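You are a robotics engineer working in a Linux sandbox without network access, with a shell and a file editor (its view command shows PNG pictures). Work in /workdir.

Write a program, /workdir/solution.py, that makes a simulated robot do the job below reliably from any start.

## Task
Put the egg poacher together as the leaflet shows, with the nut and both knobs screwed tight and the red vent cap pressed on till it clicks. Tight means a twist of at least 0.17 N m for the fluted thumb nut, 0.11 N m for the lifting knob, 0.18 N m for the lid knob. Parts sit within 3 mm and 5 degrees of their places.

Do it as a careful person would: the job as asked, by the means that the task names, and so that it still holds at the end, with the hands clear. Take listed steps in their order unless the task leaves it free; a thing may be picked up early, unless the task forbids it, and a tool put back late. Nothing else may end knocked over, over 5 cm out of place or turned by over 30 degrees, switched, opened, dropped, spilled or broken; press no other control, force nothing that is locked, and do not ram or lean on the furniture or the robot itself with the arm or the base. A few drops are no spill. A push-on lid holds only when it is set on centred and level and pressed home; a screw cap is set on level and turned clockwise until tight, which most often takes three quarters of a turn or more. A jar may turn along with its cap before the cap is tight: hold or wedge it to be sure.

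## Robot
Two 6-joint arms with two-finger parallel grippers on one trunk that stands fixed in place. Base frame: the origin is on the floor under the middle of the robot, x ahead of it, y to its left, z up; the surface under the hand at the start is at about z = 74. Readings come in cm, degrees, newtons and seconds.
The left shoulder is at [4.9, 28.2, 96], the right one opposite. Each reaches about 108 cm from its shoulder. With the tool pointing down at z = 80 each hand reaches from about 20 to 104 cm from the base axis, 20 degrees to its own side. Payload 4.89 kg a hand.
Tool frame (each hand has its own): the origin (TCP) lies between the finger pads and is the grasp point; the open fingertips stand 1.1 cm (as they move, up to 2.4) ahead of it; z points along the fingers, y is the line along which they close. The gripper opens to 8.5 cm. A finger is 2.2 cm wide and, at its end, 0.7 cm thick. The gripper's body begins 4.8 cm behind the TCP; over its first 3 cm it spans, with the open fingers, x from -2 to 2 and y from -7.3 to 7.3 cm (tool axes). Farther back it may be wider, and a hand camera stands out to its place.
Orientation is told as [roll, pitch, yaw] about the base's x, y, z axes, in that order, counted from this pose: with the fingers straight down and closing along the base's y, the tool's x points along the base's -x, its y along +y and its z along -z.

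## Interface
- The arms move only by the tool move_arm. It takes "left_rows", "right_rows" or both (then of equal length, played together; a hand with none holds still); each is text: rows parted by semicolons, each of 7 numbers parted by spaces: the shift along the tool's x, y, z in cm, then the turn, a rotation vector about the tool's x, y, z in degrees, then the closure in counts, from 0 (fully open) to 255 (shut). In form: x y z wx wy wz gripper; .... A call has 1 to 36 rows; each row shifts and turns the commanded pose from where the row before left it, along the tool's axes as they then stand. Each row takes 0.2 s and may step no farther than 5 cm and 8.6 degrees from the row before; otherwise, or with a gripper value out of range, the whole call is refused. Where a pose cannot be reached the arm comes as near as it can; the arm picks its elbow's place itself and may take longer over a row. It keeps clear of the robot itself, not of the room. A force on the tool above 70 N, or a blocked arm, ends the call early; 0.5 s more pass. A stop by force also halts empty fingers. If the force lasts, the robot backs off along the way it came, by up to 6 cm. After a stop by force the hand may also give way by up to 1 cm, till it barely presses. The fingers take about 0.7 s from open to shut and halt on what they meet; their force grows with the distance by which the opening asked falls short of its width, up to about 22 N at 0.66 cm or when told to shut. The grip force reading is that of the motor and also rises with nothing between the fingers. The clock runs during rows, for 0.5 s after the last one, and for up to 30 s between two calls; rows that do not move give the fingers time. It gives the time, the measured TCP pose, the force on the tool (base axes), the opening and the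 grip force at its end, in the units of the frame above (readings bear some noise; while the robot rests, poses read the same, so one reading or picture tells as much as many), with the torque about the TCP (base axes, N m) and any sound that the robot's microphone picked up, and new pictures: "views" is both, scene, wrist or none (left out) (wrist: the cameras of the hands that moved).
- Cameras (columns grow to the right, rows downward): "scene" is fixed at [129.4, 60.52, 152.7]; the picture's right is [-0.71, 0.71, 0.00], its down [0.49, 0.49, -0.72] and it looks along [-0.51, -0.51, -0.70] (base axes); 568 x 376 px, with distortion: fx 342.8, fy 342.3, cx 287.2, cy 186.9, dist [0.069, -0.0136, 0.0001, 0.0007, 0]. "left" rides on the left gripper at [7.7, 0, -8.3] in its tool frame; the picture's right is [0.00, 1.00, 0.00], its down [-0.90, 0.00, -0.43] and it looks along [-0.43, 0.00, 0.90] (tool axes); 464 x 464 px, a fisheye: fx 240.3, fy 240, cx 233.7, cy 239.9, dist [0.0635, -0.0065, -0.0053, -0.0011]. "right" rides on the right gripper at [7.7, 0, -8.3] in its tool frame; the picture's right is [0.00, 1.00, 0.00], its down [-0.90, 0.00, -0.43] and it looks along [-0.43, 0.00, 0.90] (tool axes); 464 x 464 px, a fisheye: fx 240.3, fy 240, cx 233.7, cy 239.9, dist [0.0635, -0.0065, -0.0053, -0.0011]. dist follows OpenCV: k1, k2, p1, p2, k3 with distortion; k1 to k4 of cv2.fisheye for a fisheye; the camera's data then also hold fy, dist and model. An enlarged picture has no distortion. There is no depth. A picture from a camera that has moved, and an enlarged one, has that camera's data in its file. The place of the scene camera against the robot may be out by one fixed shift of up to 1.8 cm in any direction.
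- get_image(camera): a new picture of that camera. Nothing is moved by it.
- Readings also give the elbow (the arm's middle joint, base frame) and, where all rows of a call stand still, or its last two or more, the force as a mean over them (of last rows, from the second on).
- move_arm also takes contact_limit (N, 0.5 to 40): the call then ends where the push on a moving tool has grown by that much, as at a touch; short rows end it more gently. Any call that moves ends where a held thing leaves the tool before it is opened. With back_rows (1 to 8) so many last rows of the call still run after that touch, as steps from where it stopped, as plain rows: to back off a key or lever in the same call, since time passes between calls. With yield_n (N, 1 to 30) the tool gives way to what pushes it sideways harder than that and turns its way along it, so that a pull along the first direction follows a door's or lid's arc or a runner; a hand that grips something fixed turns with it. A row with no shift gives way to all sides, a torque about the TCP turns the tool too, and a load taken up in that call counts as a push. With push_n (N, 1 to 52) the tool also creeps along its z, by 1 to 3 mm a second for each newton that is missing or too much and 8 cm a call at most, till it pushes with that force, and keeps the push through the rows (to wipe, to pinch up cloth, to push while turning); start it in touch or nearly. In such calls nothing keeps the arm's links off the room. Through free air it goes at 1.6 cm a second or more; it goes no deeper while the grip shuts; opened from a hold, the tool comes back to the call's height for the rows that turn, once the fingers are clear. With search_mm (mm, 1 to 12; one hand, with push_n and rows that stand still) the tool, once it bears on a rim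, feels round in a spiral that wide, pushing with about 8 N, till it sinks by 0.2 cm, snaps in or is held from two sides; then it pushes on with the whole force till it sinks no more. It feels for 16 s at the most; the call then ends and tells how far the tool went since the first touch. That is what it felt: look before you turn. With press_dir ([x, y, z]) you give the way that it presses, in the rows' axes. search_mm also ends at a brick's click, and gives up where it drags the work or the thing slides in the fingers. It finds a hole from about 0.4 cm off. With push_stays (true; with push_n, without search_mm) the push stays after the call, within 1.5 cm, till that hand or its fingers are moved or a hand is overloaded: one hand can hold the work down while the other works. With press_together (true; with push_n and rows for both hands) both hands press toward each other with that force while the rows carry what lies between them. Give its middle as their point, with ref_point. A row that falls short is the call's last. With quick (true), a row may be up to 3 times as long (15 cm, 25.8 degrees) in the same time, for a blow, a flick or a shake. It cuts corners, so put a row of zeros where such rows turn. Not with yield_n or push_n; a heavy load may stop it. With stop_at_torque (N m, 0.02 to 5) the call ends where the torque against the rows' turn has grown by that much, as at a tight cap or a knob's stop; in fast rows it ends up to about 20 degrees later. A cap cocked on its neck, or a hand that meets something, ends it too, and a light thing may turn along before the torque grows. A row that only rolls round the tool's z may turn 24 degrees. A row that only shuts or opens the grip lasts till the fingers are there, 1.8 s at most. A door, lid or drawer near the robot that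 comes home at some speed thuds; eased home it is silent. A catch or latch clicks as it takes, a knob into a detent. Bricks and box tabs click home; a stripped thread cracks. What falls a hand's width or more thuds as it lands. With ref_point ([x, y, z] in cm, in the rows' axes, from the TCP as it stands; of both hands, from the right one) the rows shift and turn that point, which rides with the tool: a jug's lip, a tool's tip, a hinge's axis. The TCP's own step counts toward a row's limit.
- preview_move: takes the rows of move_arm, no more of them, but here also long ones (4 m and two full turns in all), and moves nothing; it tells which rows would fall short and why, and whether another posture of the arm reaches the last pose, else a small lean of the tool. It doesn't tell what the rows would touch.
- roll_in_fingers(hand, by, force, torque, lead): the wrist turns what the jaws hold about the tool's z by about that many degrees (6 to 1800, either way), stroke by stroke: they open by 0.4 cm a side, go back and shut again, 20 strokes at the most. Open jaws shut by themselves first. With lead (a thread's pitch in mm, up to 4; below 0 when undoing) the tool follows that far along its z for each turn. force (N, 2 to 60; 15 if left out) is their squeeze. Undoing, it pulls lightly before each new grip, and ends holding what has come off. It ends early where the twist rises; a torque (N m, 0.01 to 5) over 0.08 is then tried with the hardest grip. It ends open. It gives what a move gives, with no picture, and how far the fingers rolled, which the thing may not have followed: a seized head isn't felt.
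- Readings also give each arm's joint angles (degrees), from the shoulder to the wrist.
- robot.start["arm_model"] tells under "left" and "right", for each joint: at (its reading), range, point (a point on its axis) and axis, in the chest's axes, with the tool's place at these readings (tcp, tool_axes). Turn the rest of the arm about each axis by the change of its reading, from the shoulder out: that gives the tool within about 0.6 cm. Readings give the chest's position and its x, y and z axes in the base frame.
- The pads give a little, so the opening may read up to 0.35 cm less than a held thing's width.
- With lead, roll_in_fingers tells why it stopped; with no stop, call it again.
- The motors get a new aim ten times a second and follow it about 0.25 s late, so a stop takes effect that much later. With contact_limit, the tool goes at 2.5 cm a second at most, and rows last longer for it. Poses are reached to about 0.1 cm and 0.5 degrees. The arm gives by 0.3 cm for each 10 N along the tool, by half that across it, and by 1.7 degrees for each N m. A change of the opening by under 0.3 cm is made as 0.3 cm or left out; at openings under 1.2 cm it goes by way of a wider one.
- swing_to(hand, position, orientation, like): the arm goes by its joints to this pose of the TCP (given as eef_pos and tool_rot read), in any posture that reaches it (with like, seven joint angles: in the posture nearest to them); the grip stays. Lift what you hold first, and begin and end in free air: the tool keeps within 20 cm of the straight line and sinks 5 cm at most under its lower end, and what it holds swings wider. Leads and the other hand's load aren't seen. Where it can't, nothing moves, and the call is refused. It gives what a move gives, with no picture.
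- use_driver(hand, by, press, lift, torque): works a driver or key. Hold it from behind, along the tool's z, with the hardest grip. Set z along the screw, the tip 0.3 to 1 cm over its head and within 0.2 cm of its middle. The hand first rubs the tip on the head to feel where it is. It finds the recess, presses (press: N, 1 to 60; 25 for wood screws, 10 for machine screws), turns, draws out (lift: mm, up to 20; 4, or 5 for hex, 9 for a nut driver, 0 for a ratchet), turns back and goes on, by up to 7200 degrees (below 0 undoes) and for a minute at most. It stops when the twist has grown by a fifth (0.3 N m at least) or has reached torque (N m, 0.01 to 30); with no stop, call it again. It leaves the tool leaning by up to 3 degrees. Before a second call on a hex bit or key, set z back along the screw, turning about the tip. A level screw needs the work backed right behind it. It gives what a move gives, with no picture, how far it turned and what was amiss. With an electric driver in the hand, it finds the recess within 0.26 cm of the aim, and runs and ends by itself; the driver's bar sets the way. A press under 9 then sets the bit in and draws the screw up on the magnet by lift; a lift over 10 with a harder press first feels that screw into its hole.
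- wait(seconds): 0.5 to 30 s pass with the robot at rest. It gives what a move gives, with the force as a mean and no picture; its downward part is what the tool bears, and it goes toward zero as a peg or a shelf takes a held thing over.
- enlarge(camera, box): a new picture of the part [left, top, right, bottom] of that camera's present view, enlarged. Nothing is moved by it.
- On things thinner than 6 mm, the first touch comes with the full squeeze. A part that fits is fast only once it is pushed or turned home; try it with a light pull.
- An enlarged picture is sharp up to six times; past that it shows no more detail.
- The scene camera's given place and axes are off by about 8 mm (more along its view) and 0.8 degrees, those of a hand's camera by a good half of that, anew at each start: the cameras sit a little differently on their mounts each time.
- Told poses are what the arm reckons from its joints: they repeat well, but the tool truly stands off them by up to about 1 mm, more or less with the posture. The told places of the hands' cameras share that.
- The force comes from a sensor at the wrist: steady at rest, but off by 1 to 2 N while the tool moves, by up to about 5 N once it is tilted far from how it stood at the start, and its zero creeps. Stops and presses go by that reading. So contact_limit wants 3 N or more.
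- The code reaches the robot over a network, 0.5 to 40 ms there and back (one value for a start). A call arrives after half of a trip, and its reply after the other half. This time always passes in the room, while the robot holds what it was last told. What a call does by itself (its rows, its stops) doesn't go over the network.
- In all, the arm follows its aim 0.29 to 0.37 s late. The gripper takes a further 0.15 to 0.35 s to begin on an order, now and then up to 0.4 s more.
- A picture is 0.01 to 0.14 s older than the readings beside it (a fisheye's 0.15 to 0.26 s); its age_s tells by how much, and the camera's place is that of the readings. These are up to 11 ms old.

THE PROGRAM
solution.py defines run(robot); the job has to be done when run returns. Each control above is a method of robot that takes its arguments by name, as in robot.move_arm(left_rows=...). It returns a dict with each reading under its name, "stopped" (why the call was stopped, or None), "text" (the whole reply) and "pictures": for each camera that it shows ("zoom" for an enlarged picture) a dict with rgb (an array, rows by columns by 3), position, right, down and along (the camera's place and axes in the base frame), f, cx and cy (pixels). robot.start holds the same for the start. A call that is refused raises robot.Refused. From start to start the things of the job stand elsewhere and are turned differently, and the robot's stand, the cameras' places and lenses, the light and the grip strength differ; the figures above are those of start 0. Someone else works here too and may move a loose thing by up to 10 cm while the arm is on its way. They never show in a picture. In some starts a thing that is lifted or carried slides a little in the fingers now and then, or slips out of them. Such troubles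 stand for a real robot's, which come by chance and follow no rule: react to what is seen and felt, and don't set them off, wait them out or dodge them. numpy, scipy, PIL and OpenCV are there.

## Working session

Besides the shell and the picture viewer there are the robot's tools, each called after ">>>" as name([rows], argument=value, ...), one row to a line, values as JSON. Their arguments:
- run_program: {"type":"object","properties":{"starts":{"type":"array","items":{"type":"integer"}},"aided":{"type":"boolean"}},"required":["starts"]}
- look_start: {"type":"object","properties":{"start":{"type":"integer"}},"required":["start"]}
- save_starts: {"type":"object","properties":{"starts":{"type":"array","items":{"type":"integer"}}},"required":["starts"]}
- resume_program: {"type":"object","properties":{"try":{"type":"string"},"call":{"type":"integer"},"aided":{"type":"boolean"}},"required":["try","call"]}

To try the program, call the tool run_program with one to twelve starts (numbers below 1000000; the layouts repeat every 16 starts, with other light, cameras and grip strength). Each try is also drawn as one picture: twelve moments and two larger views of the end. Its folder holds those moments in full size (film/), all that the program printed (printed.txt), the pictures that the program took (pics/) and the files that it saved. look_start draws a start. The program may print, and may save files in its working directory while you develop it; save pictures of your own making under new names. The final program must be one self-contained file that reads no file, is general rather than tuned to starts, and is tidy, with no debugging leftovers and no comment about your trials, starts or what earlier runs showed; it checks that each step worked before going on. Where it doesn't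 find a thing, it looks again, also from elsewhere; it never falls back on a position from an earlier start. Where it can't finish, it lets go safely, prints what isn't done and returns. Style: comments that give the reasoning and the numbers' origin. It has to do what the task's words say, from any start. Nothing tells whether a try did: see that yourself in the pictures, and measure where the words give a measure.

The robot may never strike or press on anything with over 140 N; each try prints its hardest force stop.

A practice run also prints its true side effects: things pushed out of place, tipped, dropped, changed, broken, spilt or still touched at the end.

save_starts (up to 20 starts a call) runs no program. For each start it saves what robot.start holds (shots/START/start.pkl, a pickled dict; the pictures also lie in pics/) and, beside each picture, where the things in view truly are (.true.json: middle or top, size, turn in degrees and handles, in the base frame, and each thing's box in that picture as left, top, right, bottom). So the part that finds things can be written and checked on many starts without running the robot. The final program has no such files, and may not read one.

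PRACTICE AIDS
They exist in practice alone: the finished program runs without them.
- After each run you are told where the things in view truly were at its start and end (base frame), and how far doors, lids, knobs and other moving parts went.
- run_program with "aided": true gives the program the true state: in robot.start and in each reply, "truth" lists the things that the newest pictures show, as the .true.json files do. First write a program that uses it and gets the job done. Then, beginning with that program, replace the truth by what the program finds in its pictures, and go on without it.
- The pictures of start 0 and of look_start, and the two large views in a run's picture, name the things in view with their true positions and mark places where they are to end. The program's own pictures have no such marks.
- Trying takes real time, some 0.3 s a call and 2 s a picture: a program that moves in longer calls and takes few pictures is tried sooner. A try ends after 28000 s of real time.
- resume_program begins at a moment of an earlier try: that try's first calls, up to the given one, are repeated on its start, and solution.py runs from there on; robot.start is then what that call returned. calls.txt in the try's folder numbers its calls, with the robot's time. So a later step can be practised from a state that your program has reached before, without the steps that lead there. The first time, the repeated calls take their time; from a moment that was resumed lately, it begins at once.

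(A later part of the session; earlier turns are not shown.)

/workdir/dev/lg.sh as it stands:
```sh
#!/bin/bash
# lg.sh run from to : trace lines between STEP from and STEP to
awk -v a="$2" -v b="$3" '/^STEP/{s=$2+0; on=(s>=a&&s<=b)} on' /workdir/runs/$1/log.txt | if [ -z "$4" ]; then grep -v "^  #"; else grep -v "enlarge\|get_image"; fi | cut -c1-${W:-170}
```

```bash
cd /workdir && W=250 dev/lg.sh 028_start68 1 1 all | head -150
```

```text
STEP 1 nut call 108 t 185.2
TAKE nut (88.11 9.90 74.02 y10.6 t0.0) left lean 0 cost 0.0 width 2.45 fits True
  #109 t189.4 move_arm15  l p[88.09 9.95 82.29] r[-0.2 0.1 -12.0] F[0.1 0.3 0.2] T[-0.03 0.0 -0.01] op4.05 
see seize nut (88.22 9.69 74.02 y11.2 t0.0) moved [0.06 -0.23 0.00 0.00 0.00 0.62] share 0.70
    ev (88.22 9.69 74.02 y11.2 t0.0) 125 0.74
  #111 t190.9 move_arm3  l p[88.24 9.7 81.27] r[-0.2 0.1 -11.5] F[-0.4 0.3 -0.3] T[-0.04 -0.07 0.01] op4.05 
  #112 t193.3 move_arm9 {'contact_limit': 6.0} l p[88.25 9.69 77.21] r[-0.2 0.0 -11.0] F[-0.3 0.5 0.1] T[-0.08 -0.07 0.01] op4.05 
  #113 t195.5 move_arm5  l p[88.25 9.68 77.2] r[-0.2 0.0 -11.0] F[-0.2 0.3 0.3] T[-0.07 -0.07 0.0] op2.48 
see seize nut (88.17 9.65 74.02 y11.1 t0.0) moved [-0.05 -0.03 0.00 0.00 0.00 -0.17] share 0.95
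  #115 t197.7 move_arm7  l p[88.24 9.71 82.18] r[-0.2 0.0 -11.0] F[-0.2 0.0 -1.0] T[0.01 -0.04 -0.02] op2.48 
hold vs grip [-0.07 0.05 0.03 0.20 -0.00 -0.44] bias [0.01 -0.00 -0.01 0.00 0.00 0.00] share 0.95 (10s)
  #116 t200.9 move_arm13  l p[69.09 18.64 86.81] r[0.1 0.1 -6.9] F[-0.1 0.5 -0.4] T[-0.06 -0.04 0.0] op2.48 
slid 0.05 hold vs grip [-0.06 0.06 -0.02 0.20 -0.08 -0.46] (1s)
see insert pan (69.10 4.94 74.02 y90.4 t0.0) moved [-0.07 0.03 0.00 0.00 0.00 -0.01] share 0.77
    ev (69.10 4.94 74.02 y90.4 t0.0) 546 0.79
STUD [-0.07 -0.01] (1s)
  #121 t202.9 move_arm5 {'contact_limit': 6.0} l p[69.01 18.6 84.55] r[-0.2 -0.2 -6.9] F[-0.1 0.2 -0.3] T[-0.04 -0.03 0.02] op2.48 
  #122 t203.9 move_arm2  l p[69.01 18.6 84.58] r[-0.2 -0.2 -6.9] F[-0.2 0.3 -0.2] T[-0.05 -0.05 0.01] op2.48 
  #123 t206.2 move_arm19 {'contact_limit': 4.0} l p[68.99 18.61 83.99] r[-0.2 -0.2 -6.9] F[-1.6 0.4 0.0] T[-0.01 0.0 0.01] op2.48 stopped in row 9 (left hand): the force on the tool changed by as much as was asked; the commanded pose now lies on the 
LOWERED nut left 0.54 push 0.2 (4s)
  #124 t211.4 move_arm21 {'stop_at_torque': 0.12} l p[68.83 18.57 83.95] r[-0.3 -0.2 -166.6] F[-0.5 1.0 -0.2] T[-0.04 -0.06 0.03] op2.48 
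SCREW
  #125 t212.2 move_arm1  l p[68.83 18.57 83.95] r[-0.3 -0.2 -166.6] F[-0.6 0.8 -0.3] T[-0.01 -0.06 0.0] op2.48 
  #126 t214.5 move_arm5  l p[68.83 18.57 83.95] r[-0.3 -0.2 -166.6] F[-0.2 0.3 -0.3] T[-0.03 -0.06 0.01] op4.0 
  #127 t218.5 move_arm17  l p[68.86 18.6 83.98] r[0.0 -0.6 148.3] F[-0.2 0.2 0.2] T[-0.04 -0.06 0.0] op4.0 
  #128 t219.5 move_arm2  l p[68.85 18.6 83.98] r[0.1 -0.1 148.2] F[-0.4 0.2 -0.2] T[-0.03 -0.07 -0.01] op4.0 
  #129 t221.6 move_arm5  l p[68.85 18.62 83.99] r[0.0 -0.1 148.2] F[0.2 0.9 0.1] T[-0.01 -0.05 -0.01] op2.48 
  #130 t227.4 move_arm18 {'stop_at_torque': 0.09} l p[68.86 18.59 83.9] r[0.0 -0.3 -171.8] F[-2.4 -1.2 2.6] T[-0.02 -0.04 0.02] op2.48 
  #131 t228.2 move_arm1  l p[68.86 18.59 83.9] r[0.0 -0.3 -171.8] F[-2.4 -1.2 2.7] T[-0.01 -0.03 0.02] op2.48 
  #132 t230.7 move_arm5  l p[68.85 18.59 83.9] r[0.0 -0.3 -172.0] F[-0.4 0.1 -0.5] T[-0.02 -0.06 0.0] op4.0 
  #133 t234.7 move_arm17  l p[68.88 18.67 83.86] r[0.1 -0.1 143.4] F[-0.3 0.2 0.0] T[-0.05 -0.05 0.01] op4.05 
  #134 t235.7 move_arm2  l p[68.9 18.56 83.84] r[-0.3 -0.1 143.7] F[-0.6 0.1 -0.5] T[-0.02 -0.1 -0.01] op4.0 
  #135 t237.8 move_arm5  l p[68.9 18.56 83.86] r[-0.3 -0.1 143.6] F[-0.2 0.0 -0.1] T[-0.03 -0.05 0.0] op2.48 
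  #136 t243.6 move_arm18 {'stop_at_torque': 0.09} l p[68.95 18.61 83.76] r[0.1 0.0 -171.7] F[-0.3 0.2 3.0] T[-0.02 -0.06 0.02] op2.48 
  #137 t244.4 move_arm1  l p[68.95 18.61 83.76] r[0.1 0.0 -171.6] F[0.2 0.0 0.4] T[0.0 -0.08 -0.03] op2.48 
  #138 t246.5 move_arm5  l p[68.95 18.61 83.76] r[0.1 0.0 -171.5] F[-0.6 0.1 -0.3] T[-0.02 -0.1 -0.01] op4.0 
  #139 t250.5 move_arm17  l p[68.93 18.62 83.75] r[-0.3 -0.1 143.8] F[-0.4 0.4 -0.3] T[-0.06 -0.05 0.0] op4.0 
  #140 t251.5 move_arm2  l p[68.93 18.62 83.75] r[-0.3 -0.1 143.7] F[-0.4 0.5 -0.1] T[-0.08 -0.06 0.0] op4.0 
  #141 t253.8 move_arm5  l p[68.92 18.61 83.76] r[-0.3 -0.1 143.7] F[-0.8 -0.3 0.1] T[-0.08 -0.09 0.0] op2.48 
  #142 t258.8 move_arm18 {'stop_at_torque': 0.09} l p[68.91 18.61 83.67] r[-0.1 -0.1 -171.5] F[-0.2 0.2 3.1] T[-0.03 -0.04 0.02] op2.48 
  #143 t259.6 move_arm1  l p[68.91 18.61 83.67] r[-0.1 -0.1 -171.4] F[0.3 0.1 0.4] T[-0.02 -0.05 -0.03] op2.48 
  #144 t261.9 move_arm5  l p[68.91 18.61 83.67] r[-0.1 -0.1 -171.4] F[-0.1 0.2 0.0] T[-0.03 -0.02 0.0] op4.0 
  #145 t265.9 move_arm17  l p[68.88 18.62 83.67] r[-0.2 -0.1 143.7] F[-0.1 0.2 -0.3] T[-0.03 -0.02 0.0] op4.0 
  #146 t266.9 move_arm2  l p[68.89 18.62 83.66] r[-0.2 -0.1 143.8] F[-0.1 0.3 -0.5] T[-0.03 -0.03 0.01] op4.0 
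  #147 t269.1 move_arm5  l p[68.9 18.62 83.68] r[-0.1 0.5 143.8] F[1.2 -0.1 0.3] T[-0.01 -0.01 0.0] op2.48 
  #148 t274.2 move_arm18 {'stop_at_torque': 0.09} l p[68.92 18.59 83.58] r[0.0 0.0 -170.9] F[2.1 2.5 4.1] T[-0.05 -0.09 0.02] op2.48 
  #149 t275.0 move_arm1  l p[68.92 18.59 83.58] r[0.0 -0.1 -171.0] F[0.8 0.6 0.0] T[-0.05 -0.09 -0.03] op2.48 
  #150 t277.1 move_arm5  l p[68.91 18.59 83.58] r[0.0 -0.1 -171.0] F[-0.3 0.3 -0.5] T[-0.05 -0.05 0.0] op4.0 
  #151 t281.1 move_arm17  l p[68.87 18.57 83.57] r[0.0 0.0 143.9] F[-0.5 0.2 0.0] T[-0.03 -0.09 -0.01] op4.0 
  #152 t282.1 move_arm2  l p[68.88 18.57 83.57] r[0.0 0.0 143.8] F[-0.4 0.2 0.0] T[-0.03 -0.06 -0.01] op4.0 
  #153 t284.1 move_arm5  l p[68.88 18.59 83.58] r[0.0 0.0 143.8] F[0.5 1.2 0.1] T[0.01 -0.03 -0.01] op2.48 
  #154 t291.4 move_arm18 {'stop_at_torque': 0.09} l p[68.88 18.6 83.47] r[0.1 0.2 -171.4] F[-0.9 0.7 4.5] T[0.13 0.01 0.03] op2.48 
  #155 t292.2 move_arm1  l p[68.87 18.6 83.47] r[0.1 0.3 -171.4] F[-0.1 0.3 0.1] T[0.11 -0.02 -0.03] op2.48 
  #156 t294.4 move_arm5  l p[68.87 18.6 83.47] r[0.1 0.3 -171.3] F[-0.3 0.4 -0.4] T[-0.04 -0.04 0.01] op4.0 
  #157 t298.5 move_arm17  l p[68.87 18.62 83.43] r[-0.1 0.1 144.0] F[-0.1 0.3 -0.1] T[-0.04 -0.02 0.0] op4.0 
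  #158 t299.5 move_arm2  l p[68.87 18.62 83.43] r[-0.1 0.1 143.9] F[-0.2 0.2 -0.3] T[-0.04 -0.03 0.0] op4.0 
  #159 t301.8 move_arm5  l p[68.87 18.62 83.44] r[-0.1 0.1 143.9] F[0.2 0.6 0.1] T[-0.07 0.01 0.0] op2.48 
TIGHTEN zero 0.0
  #160 t303.0 move_arm3  l p[68.87 18.62 83.44] r[-0.1 0.1 143.9] F[-0.3 0.4 2.2] T[-0.04 0.01 0.0] op2.48 
  #161 t304.2 move_arm3  l p[68.87 18.62 83.44] r[-0.1 0.1 141.3] F[-0.5 0.2 2.4] T[-0.02 -0.02 0.03] op2.48 
  #162 t305.4 move_arm3  l p[68.87 18.62 83.44] r[-0.1 0.1 138.1] F[-0.4 0.6 2.4] T[-0.06 -0.01 0.02] op2.48 
  #163 t306.7 move_arm3  l p[68.87 18.62 83.44] r[-0.1 0.2 135.1] F[-1.0 0.5 2.2] T[-0.04 -0.09 0.02] op2.48 
  #164 t307.9 move_arm3  l p[68.88 18.63 83.44] r[-0.1 0.2 132.0] F[0.2 0.1 -0.3] T[0.0 -0.02 0.02] op2.48 
  #165 t309.1 move_arm3  l p[68.88 18.63 83.44] r[-0.1 0.2 128.9] F[-0.1 0.5 -0.5] T[-0.06 -0.04 0.01] op2.48 
  #166 t310.3 move_arm3  l p[68.89 18.62 83.44] r[0.0 -0.3 125.8] F[0.3 0.2 2.3] T[-0.04 -0.03 0.0] op2.48 
  #167 t311.6 move_arm3  l p[68.88 18.63 83.43] r[-0.1 0.2 123.0] F[0.0 0.7 -0.5] T[-0.08 0.02 0.03] op2.48 
  #168 t312.8 move_arm3  l p[68.88 18.63 83.43] r[-0.1 0.2 120.2] F[-0.4 0.5 2.3] T[-0.05 -0.01 0.01] op2.48 
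  #169 t314.0 move_arm3  l p[68.88 18.63 83.43] r[-0.1 0.1 117.0] F[-0.1 0.1 -0.3] T[-0.01 -0.05 0.0] op2.48 
  #170 t315.2 move_arm3  l p[68.88 18.63 83.43] r[-0.1 0.1 113.9] F[-0.6 0.3 2.5] T[-0.04 -0.04 0.03] op2.48 
  #171 t316.5 move_arm3  l p[68.89 18.62 83.43] r[0.0 -0.3 110.9] F[0.3 0.0 -0.3] T[-0.02 -0.09 0.0] op2.48 
  #172 t317.7 move_arm3  l p[68.89 18.62 83.43] r[0.1 -0.2 107.8] F[2.3 1.8 -0.2] T[0.01 -0.01 0.04] op2.48 
  #173 t318.9 move_arm3  l p[68.89 18.63 83.43] r[0.0 0.1 104.9] F[-0.4 0.5 2.4] T[-0.02 -0.04 0.02] op2.48 
TIGHT False (19s)
  #174 t319.8 move_arm1  l p[68.89 18.63 83.43] r[0.0 0.1 104.9] F[0.0 0.2 0.0] T[-0.03 -0.06 0.02] op2.48 
  #175 t321.8 move_arm5  l p[68.89 18.63 83.43] r[0.0 0.1 104.9] F[-0.1 0.4 -0.3] T[-0.06 -0.02 0.01] op4.0 
  #176 t323.2 move_arm4  l p[68.89 18.63 83.42] r[0.1 0.1 149.8] F[-0.1 0.0 -0.5] T[0.0 -0.03 0.01] op4.0 
  #177 t324.3 move_arm2  l p[68.82 18.55 83.53] r[0.1 0.1 149.7] F[0.0 0.2 -0.4] T[-0.02 -0.01 0.0] op4.0 
  #178 t326.5 move_arm5  l p[68.84 18.58 83.54] r[0.0 0.1 149.8] F[0.7 1.9 0.0] T[0.03 -0.02 -0.01] op2.48 
  #179 t333.1 move_arm18 {'stop_at_torque': 0.09} l p[68.84 18.57 83.44] r[0.0 -0.1 -170.3] F[-0.8 1.0 4.8] T[-0.02 -0.06 0.03] op2.48 
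  #180 t334.0 move_arm1  l p[68.84 18.57 83.44] r[0.0 -0.1 -170.2] F[0.1 0.6 0.3] T[-0.05 -0.08 -0.02] op2.48 
  #181 t336.0 move_arm5  l p[68.84 18.57 83.44] r[0.0 -0.1 -170.2] F[-0.3 0.3 -0.2] T[-0.05 -0.05 0.01] op4.0 
  #182 t340.1 move_arm17  l p[68.86 18.55 83.44] r[0.1 0.0 144.9] F[-0.2 0.3 0.2] T[-0.04 -0.04 0.01] op4.0 
  #183 t341.1 move_arm2  l p[68.86 18.55 83.44] r[0.1 0.0 144.8] F[-0.2 0.3 0.1] T[-0.05 -0.04 0.0] op4.0 
  #184 t343.3 move_arm5  l p[68.89 18.57 83.45] r[0.2 0.0 144.8] F[0.3 0.2 0.3] T[-0.04 0.01 -0.01] op2.48 
TIGHTEN zero 0.0
  #185 t344.5 move_arm3  l p[68.89 18.57 83.45] r[0.2 0.0 144.8] F[-0.4 0.4 2.4] T[-0.06 -0.02 -0.01] op2.48 
  #186 t345.8 move_arm3  l p[68.89 18.57 83.45] r[0.2 0.0 142.0] F[-0.4 0.2 2.4] T[-0.02 -0.04 0.03] op2.48 
  #187 t347.0 move_arm3  l p[68.89 18.57 83.45] r[0.2 0.0 138.8] F[-0.4 0.5 2.1] T[-0.04 -0.03 0.02] op2.48 
  #188 t348.2 move_arm3  l p[68.89 18.57 83.45] r[0.2 0.1 136.0] F[-0.3 0.1 2.1] T[0.01 -0.01 0.02] op2.48 
  #189 t349.5 move_arm3  l p[68.89 18.57 83.44] r[0.2 0.1 132.9] F[-0.2 0.5 2.3] T[-0.06 0.02 0.03] op2.48 
  #190 t350.7 move_arm3  l p[68.89 18.57 83.44] r[0.0 0.1 130.1] F[-0.4 0.2 2.4] T[0.0 0.0 0.02] op2.48 
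  #191 t351.9 move_arm3  l p[68.89 18.57 83.44] r[0.0 0.1 126.9] F[-0.7 0.2 2.3] T[0.0 -0.03 0.03] op2.48 
  #192 t353.2 move_arm3  l p[68.89 18.57 83.44] r[0.0 0.1 123.8] F[-0.6 0.8 2.5] T[-0.08 -0.03 0.02] op2.48 
  #193 t354.4 move_arm3  l p[68.89 18.56 83.44] r[0.0 0.0 120.7] F[-0.1 0.4 2.4] T[-0.04 0.01 0.03] op2.48 
  #194 t355.6 move_arm3  l p[68.88 18.57 83.43] r[0.0 0.1 117.9] F[1.8 -1.7 2.0] T[-0.06 -0.02 0.04] op2.48 
  #195 t356.9 move_arm3  l p[68.89 18.56 83.43] r[0.0 -0.3 114.8] F[0.5 -0.2 2.4] T[-0.02 -0.04 0.03] op2.48 
  #196 t358.1 move_arm3  l p[68.86 18.57 83.43] r[0.0 -0.2 112.0] F[2.2 -2.0 0.0] T[-0.01 -0.07 0.03] op2.48 
  #197 t359.3 move_arm3  l p[68.86 18.57 83.43] r[0.0 -0.2 108.8] F[0.5 -0.2 2.5] T[0.01 0.02 0.03] op2.48 
  #198 t360.6 move_arm3  l p[68.86 18.57 83.43] r[0.0 -0.2 105.9] F[-0.1 -0.1 0.1] T[0.01 -0.07 0.01] op2.48 
TIGHT False (21s)
  #199 t361.4 move_arm1  l p[68.86 18.57 83.43] r[0.0 -0.2 105.9] F[-0.2 0.0 0.1] T[-0.02 -0.06 0.01] op2.48 
  #200 t363.4 move_arm5  l p[68.86 18.57 83.43] r[0.0 -0.2 105.9] F[-0.3 0.0 -0.1] T[0.01 -0.05 0.0] op4.0 
  #201 t364.8 move_arm4  l p[68.85 18.57 83.43] r[0.0 -0.2 150.7] F[-0.1 0.0 -0.5] T[0.0 -0.01 -0.01] op4.0 
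  #202 t365.9 move_arm2  l p[68.95 18.67 83.44] r[0.0 -0.2 150.7] F[-0.1 0.3 -0.3] T[-0.05 -0.02 -0.01] op4.0 
  #203 t367.9 move_arm5  l p[68.96 18.63 83.45] r[0.2 0.3 150.6] F[0.1 -2.3 -0.2] T[-0.04 -0.06 0.0] op2.48 
  #204 t369.4 move_arm19 {'stop_at_torque': 0.09} l p[68.94 18.64 83.41] r[0.2 0.3 124.2] F[-0.2 -0.2 -0.1] T[0.01 -0.06 0.02] op2.45 stopped in row 6 (left hand): the torque grew by the amount asked; the commanded pose is now the measured one
TIGHTEN zero -0.01
  #205 t370.7 move_arm3  l p[68.94 18.64 83.41] r[0.2 0.3 125.3] F[0.1 0.0 -0.4] T[-0.04 0.0 0.04] op2.45 
  #206 t371.9 move_arm3  l p[68.94 18.64 83.41] r[0.2 0.3 121.3] F[0.1 0.2 -0.3] T[-0.08 -0.01 0.06] op2.45 
  #207 t373.1 move_arm3  l p[68.94 18.63 83.41] r[0.3 0.3 118.4] F[-0.1 0.3 -0.4] T[-0.06 -0.02 0.07] op2.45 
  #208 t374.4 move_arm3  l p[68.94 18.63 83.41] r[0.3 0.3 115.5] F[-0.1 -0.1 1.9] T[-0.01 0.01 0.12] op2.45 
  #209 t375.6 move_arm3  l p[68.94 18.63 83.41] r[0.3 0.3 112.5] F[-0.2 0.2 1.9] T[-0.04 -0.14 0.16] op2.45 
  #210 t376.8 move_arm3  l p[68.94 18.63 83.41] r[0.3 0.3 109.5] F[-0.7 0.1 2.6] T[-0.03 -0.05 0.17] op2.45 
  #211 t378.1 move_arm3  l p[68.92 18.64 83.4] r[-0.1 0.5 106.3] F[-1.0 0.0 2.1] T[-0.03 0.06 0.19] op2.48 
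  #212 t379.3 move_arm3  l p[68.92 18.64 83.4] r[-0.1 0.5 103.2] F[-1.1 0.1 0.0] T[-0.02 -0.19 0.18] op2.48 
  #213 t380.5 move_arm3  l p[68.93 18.65 83.4] r[0.1 0.1 100.2] F[-0.4 0.7 0.5] T[0.01 -0.07 0.17] op2.48 
  #214 t381.7 move_arm3  l p[68.92 18.64 83.39] r[-0.1 0.5 97.3] F[-0.8 -0.6 2.4] T[0.01 0.04 0.16] op2.48 
  #215 t383.0 move_arm3  l p[68.93 18.65 83.39] r[0.1 0.2 94.0] F[-0.1 0.1 -0.3] T[0.01 -0.09 0.15] op2.48 
  #216 t384.2 move_arm3  l p[68.93 18.66 83.39] r[0.1 0.2 91.3] F[0.4 0.1 -0.5] T[-0.05 -0.08 0.18] op2.48 
  #217 t385.4 move_arm3  l p[68.93 18.66 83.39] r[0.1 0.3 88.4] F[-0.5 -0.2 2.9] T[0.02 0.06 0.14] op2.45 
  #218 t386.6 move_arm3  l p[68.96 18.65 83.36] r[-0.1 0.4 85.1] F[-1.6 2.2 0.3] T[0.02 0.11 0.12] op2.48 
  #219 t387.5 move_arm1  l p[68.97 18.65 83.36] r[-0.1 0.4 85.0] F[0.0 2.2 -0.3] T[-0.06 -0.2 0.08] op2.48 
  #220 t397.2 roll_in_fingers {'hand': 'left', 'by': 120, 'lead': 1.1, 'torque': 0.25} l p[68.97 18.64 83.35] r[-0.2 -0.2 -35.2] F[-0.1 -0.2 -0.4] T[0.01 -0.02 0.0] op3.6 fingers rolled: 120.0 | strokes: 2
TIGHT False (38s)
  #221 t398.4 move_arm1  l p[68.97 18.64 83.35] r[-0.2 -0.2 -35.2] F[-0.1 -0.6 -0.6] T[0.18 -0.13 -0.03] op2.48 
  #222 t400.4 move_arm5  l p[68.97 18.64 83.35] r[-0.2 -0.2 -35.2] F[-0.1 -0.3 -0.6] T[0.03 -0.01 0.01] op4.0 
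  #223 t403.1 move_arm10  l p[68.92 18.62 83.32] r[0.1 0.2 144.9] F[0.2 -0.1 -0.2] T[-0.01 0.03 -0.01] op4.0 
  #224 t404.1 move_arm2  l p[68.91 18.62 83.42] r[0.1 0.2 144.8] F[0.0 -0.4 -0.4] T[0.04 0.0 -0.01] op4.0 
  #225 t406.1 move_arm5  l p[68.86 18.6 83.44] r[-0.1 0.2 144.8] F[1.2 3.1 -0.1] T[-0.04 0.02 0.06] op2.48 
  #226 t407.3 move_arm18 {'stop_at_torque': 0.09} l p[68.87 18.6 83.42] r[-0.1 0.2 144.1] F[-0.3 0.8 -0.1] T[-0.12 -0.04 -0.17] op2.48 stopped in row 4 (left hand): the torque grew by the amount asked; the commanded pose is now the measured one
TIGHTEN zero -0.01
  #227 t408.5 move_arm3  l p[68.86 18.6 83.42] r[0.0 0.2 144.4] F[0.2 0.6 -0.6] T[-0.22 0.04 0.0] op2.48 
  #228 t409.8 move_arm3  l p[68.87 18.6 83.42] r[0.0 0.2 141.8] F[-0.6 -0.3 2.6] T[0.02 -0.06 0.15] op2.48 
  #229 t411.0 move_arm3  l p[68.86 18.61 83.41] r[0.0 0.2 138.2] F[-0.3 0.6 -0.3] T[0.05 -0.09 0.15] op2.48 
  #230 t412.2 move_arm3  l p[68.87 18.61 83.41] r[0.0 0.2 135.3] F[-0.4 -0.1 -0.4] T[0.05 -0.08 0.16] op2.48 
  #231 t413.4 move_arm3  l p[68.88 18.59 83.4] r[-0.1 0.3 132.0] F[-0.1 -1.4 2.5] T[0.01 -0.08 0.16] op2.48 
  #232 t414.7 move_arm3  l p[68.87 18.6 83.4] r[-0.1 0.2 129.1] F[0.3 0.1 -0.6] T[-0.02 0.03 0.14] op2.48 
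  #233 t415.9 move_arm3  l p[68.87 18.59 83.4] r[-0.1 0.2 126.0] F[-1.1 0.1 -0.4] T[0.06 -0.17 0.12] op2.48 
  #234 t417.1 move_arm3  l p[68.88 18.59 83.4] r[-0.2 0.2 123.1] F[0.0 -0.2 1.5] T[-0.01 -0.1 0.18] op2.45 
  #235 t418.4 move_arm3  l p[68.88 18.6 83.39] r[-0.2 0.2 120.3] F[-0.4 -0.2 1.6] T[0.01 -0.14 0.18] op2.48 
  #236 t419.6 move_arm3  l p[68.88 18.61 83.38] r[-0.2 0.2 117.2] F[-0.4 -0.1 -0.4] T[0.07 -0.09 0.19] op2.48 
  #237 t420.8 move_arm3  l p[68.88 18.61 83.38] r[-0.2 0.2 114.3] F[-0.1 -0.1 0.0] T[-0.01 -0.02 0.19] op2.48 
  #238 t422.1 move_arm3  l p[68.88 18.62 83.38] r[0.0 -0.3 110.9] F[0.1 1.2 -0.3] T[-0.03 0.01 0.15] op2.48 
  #239 t423.3 move_arm3  l p[68.88 18.61 83.38] r[-0.3 0.2 108.1] F[0.0 -1.2 -0.4] T[-0.06 -0.01 0.15] op2.48 
  #240 t424.5 move_arm3  l p[68.88 18.61 83.39] r[-0.3 0.2 105.2] F[-0.9 0.1 -0.2] T[-0.01 -0.1 0.18] op2.45 
  #241 t425.3 move_arm1  l p[68.88 18.61 83.39] r[-0.3 0.2 105.1] F[-1.5 0.2 0.7] T[0.02 -0.09 0.15] op2.45 
  #242 t434.4 roll_in_fingers {'hand': 'left', 'by': 120, 'lead': 1.1, 'torque': 0.25} l p[68.91 18.53 83.37] r[-0.2 0.1 -15.5] F[-0.5 0.0 -0.6] T[0.0 -0.07 0.01] op3.73 fingers rolled: 120.0 | strokes: 2
TIGHT False (35s)
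  #243 t435.9 move_arm1  l p[68.91 18.56 83.38] r[-0.1 0.1 -15.5] F[-0.5 2.1 0.3] T[0.01 -0.04 0.07] op2.48 
  #244 t437.9 move_arm5  l p[68.91 18.56 83.38] r[-0.1 0.1 -15.5] F[-0.5 0.0 -0.3] T[0.0 -0.06 0.01] op4.0 
```

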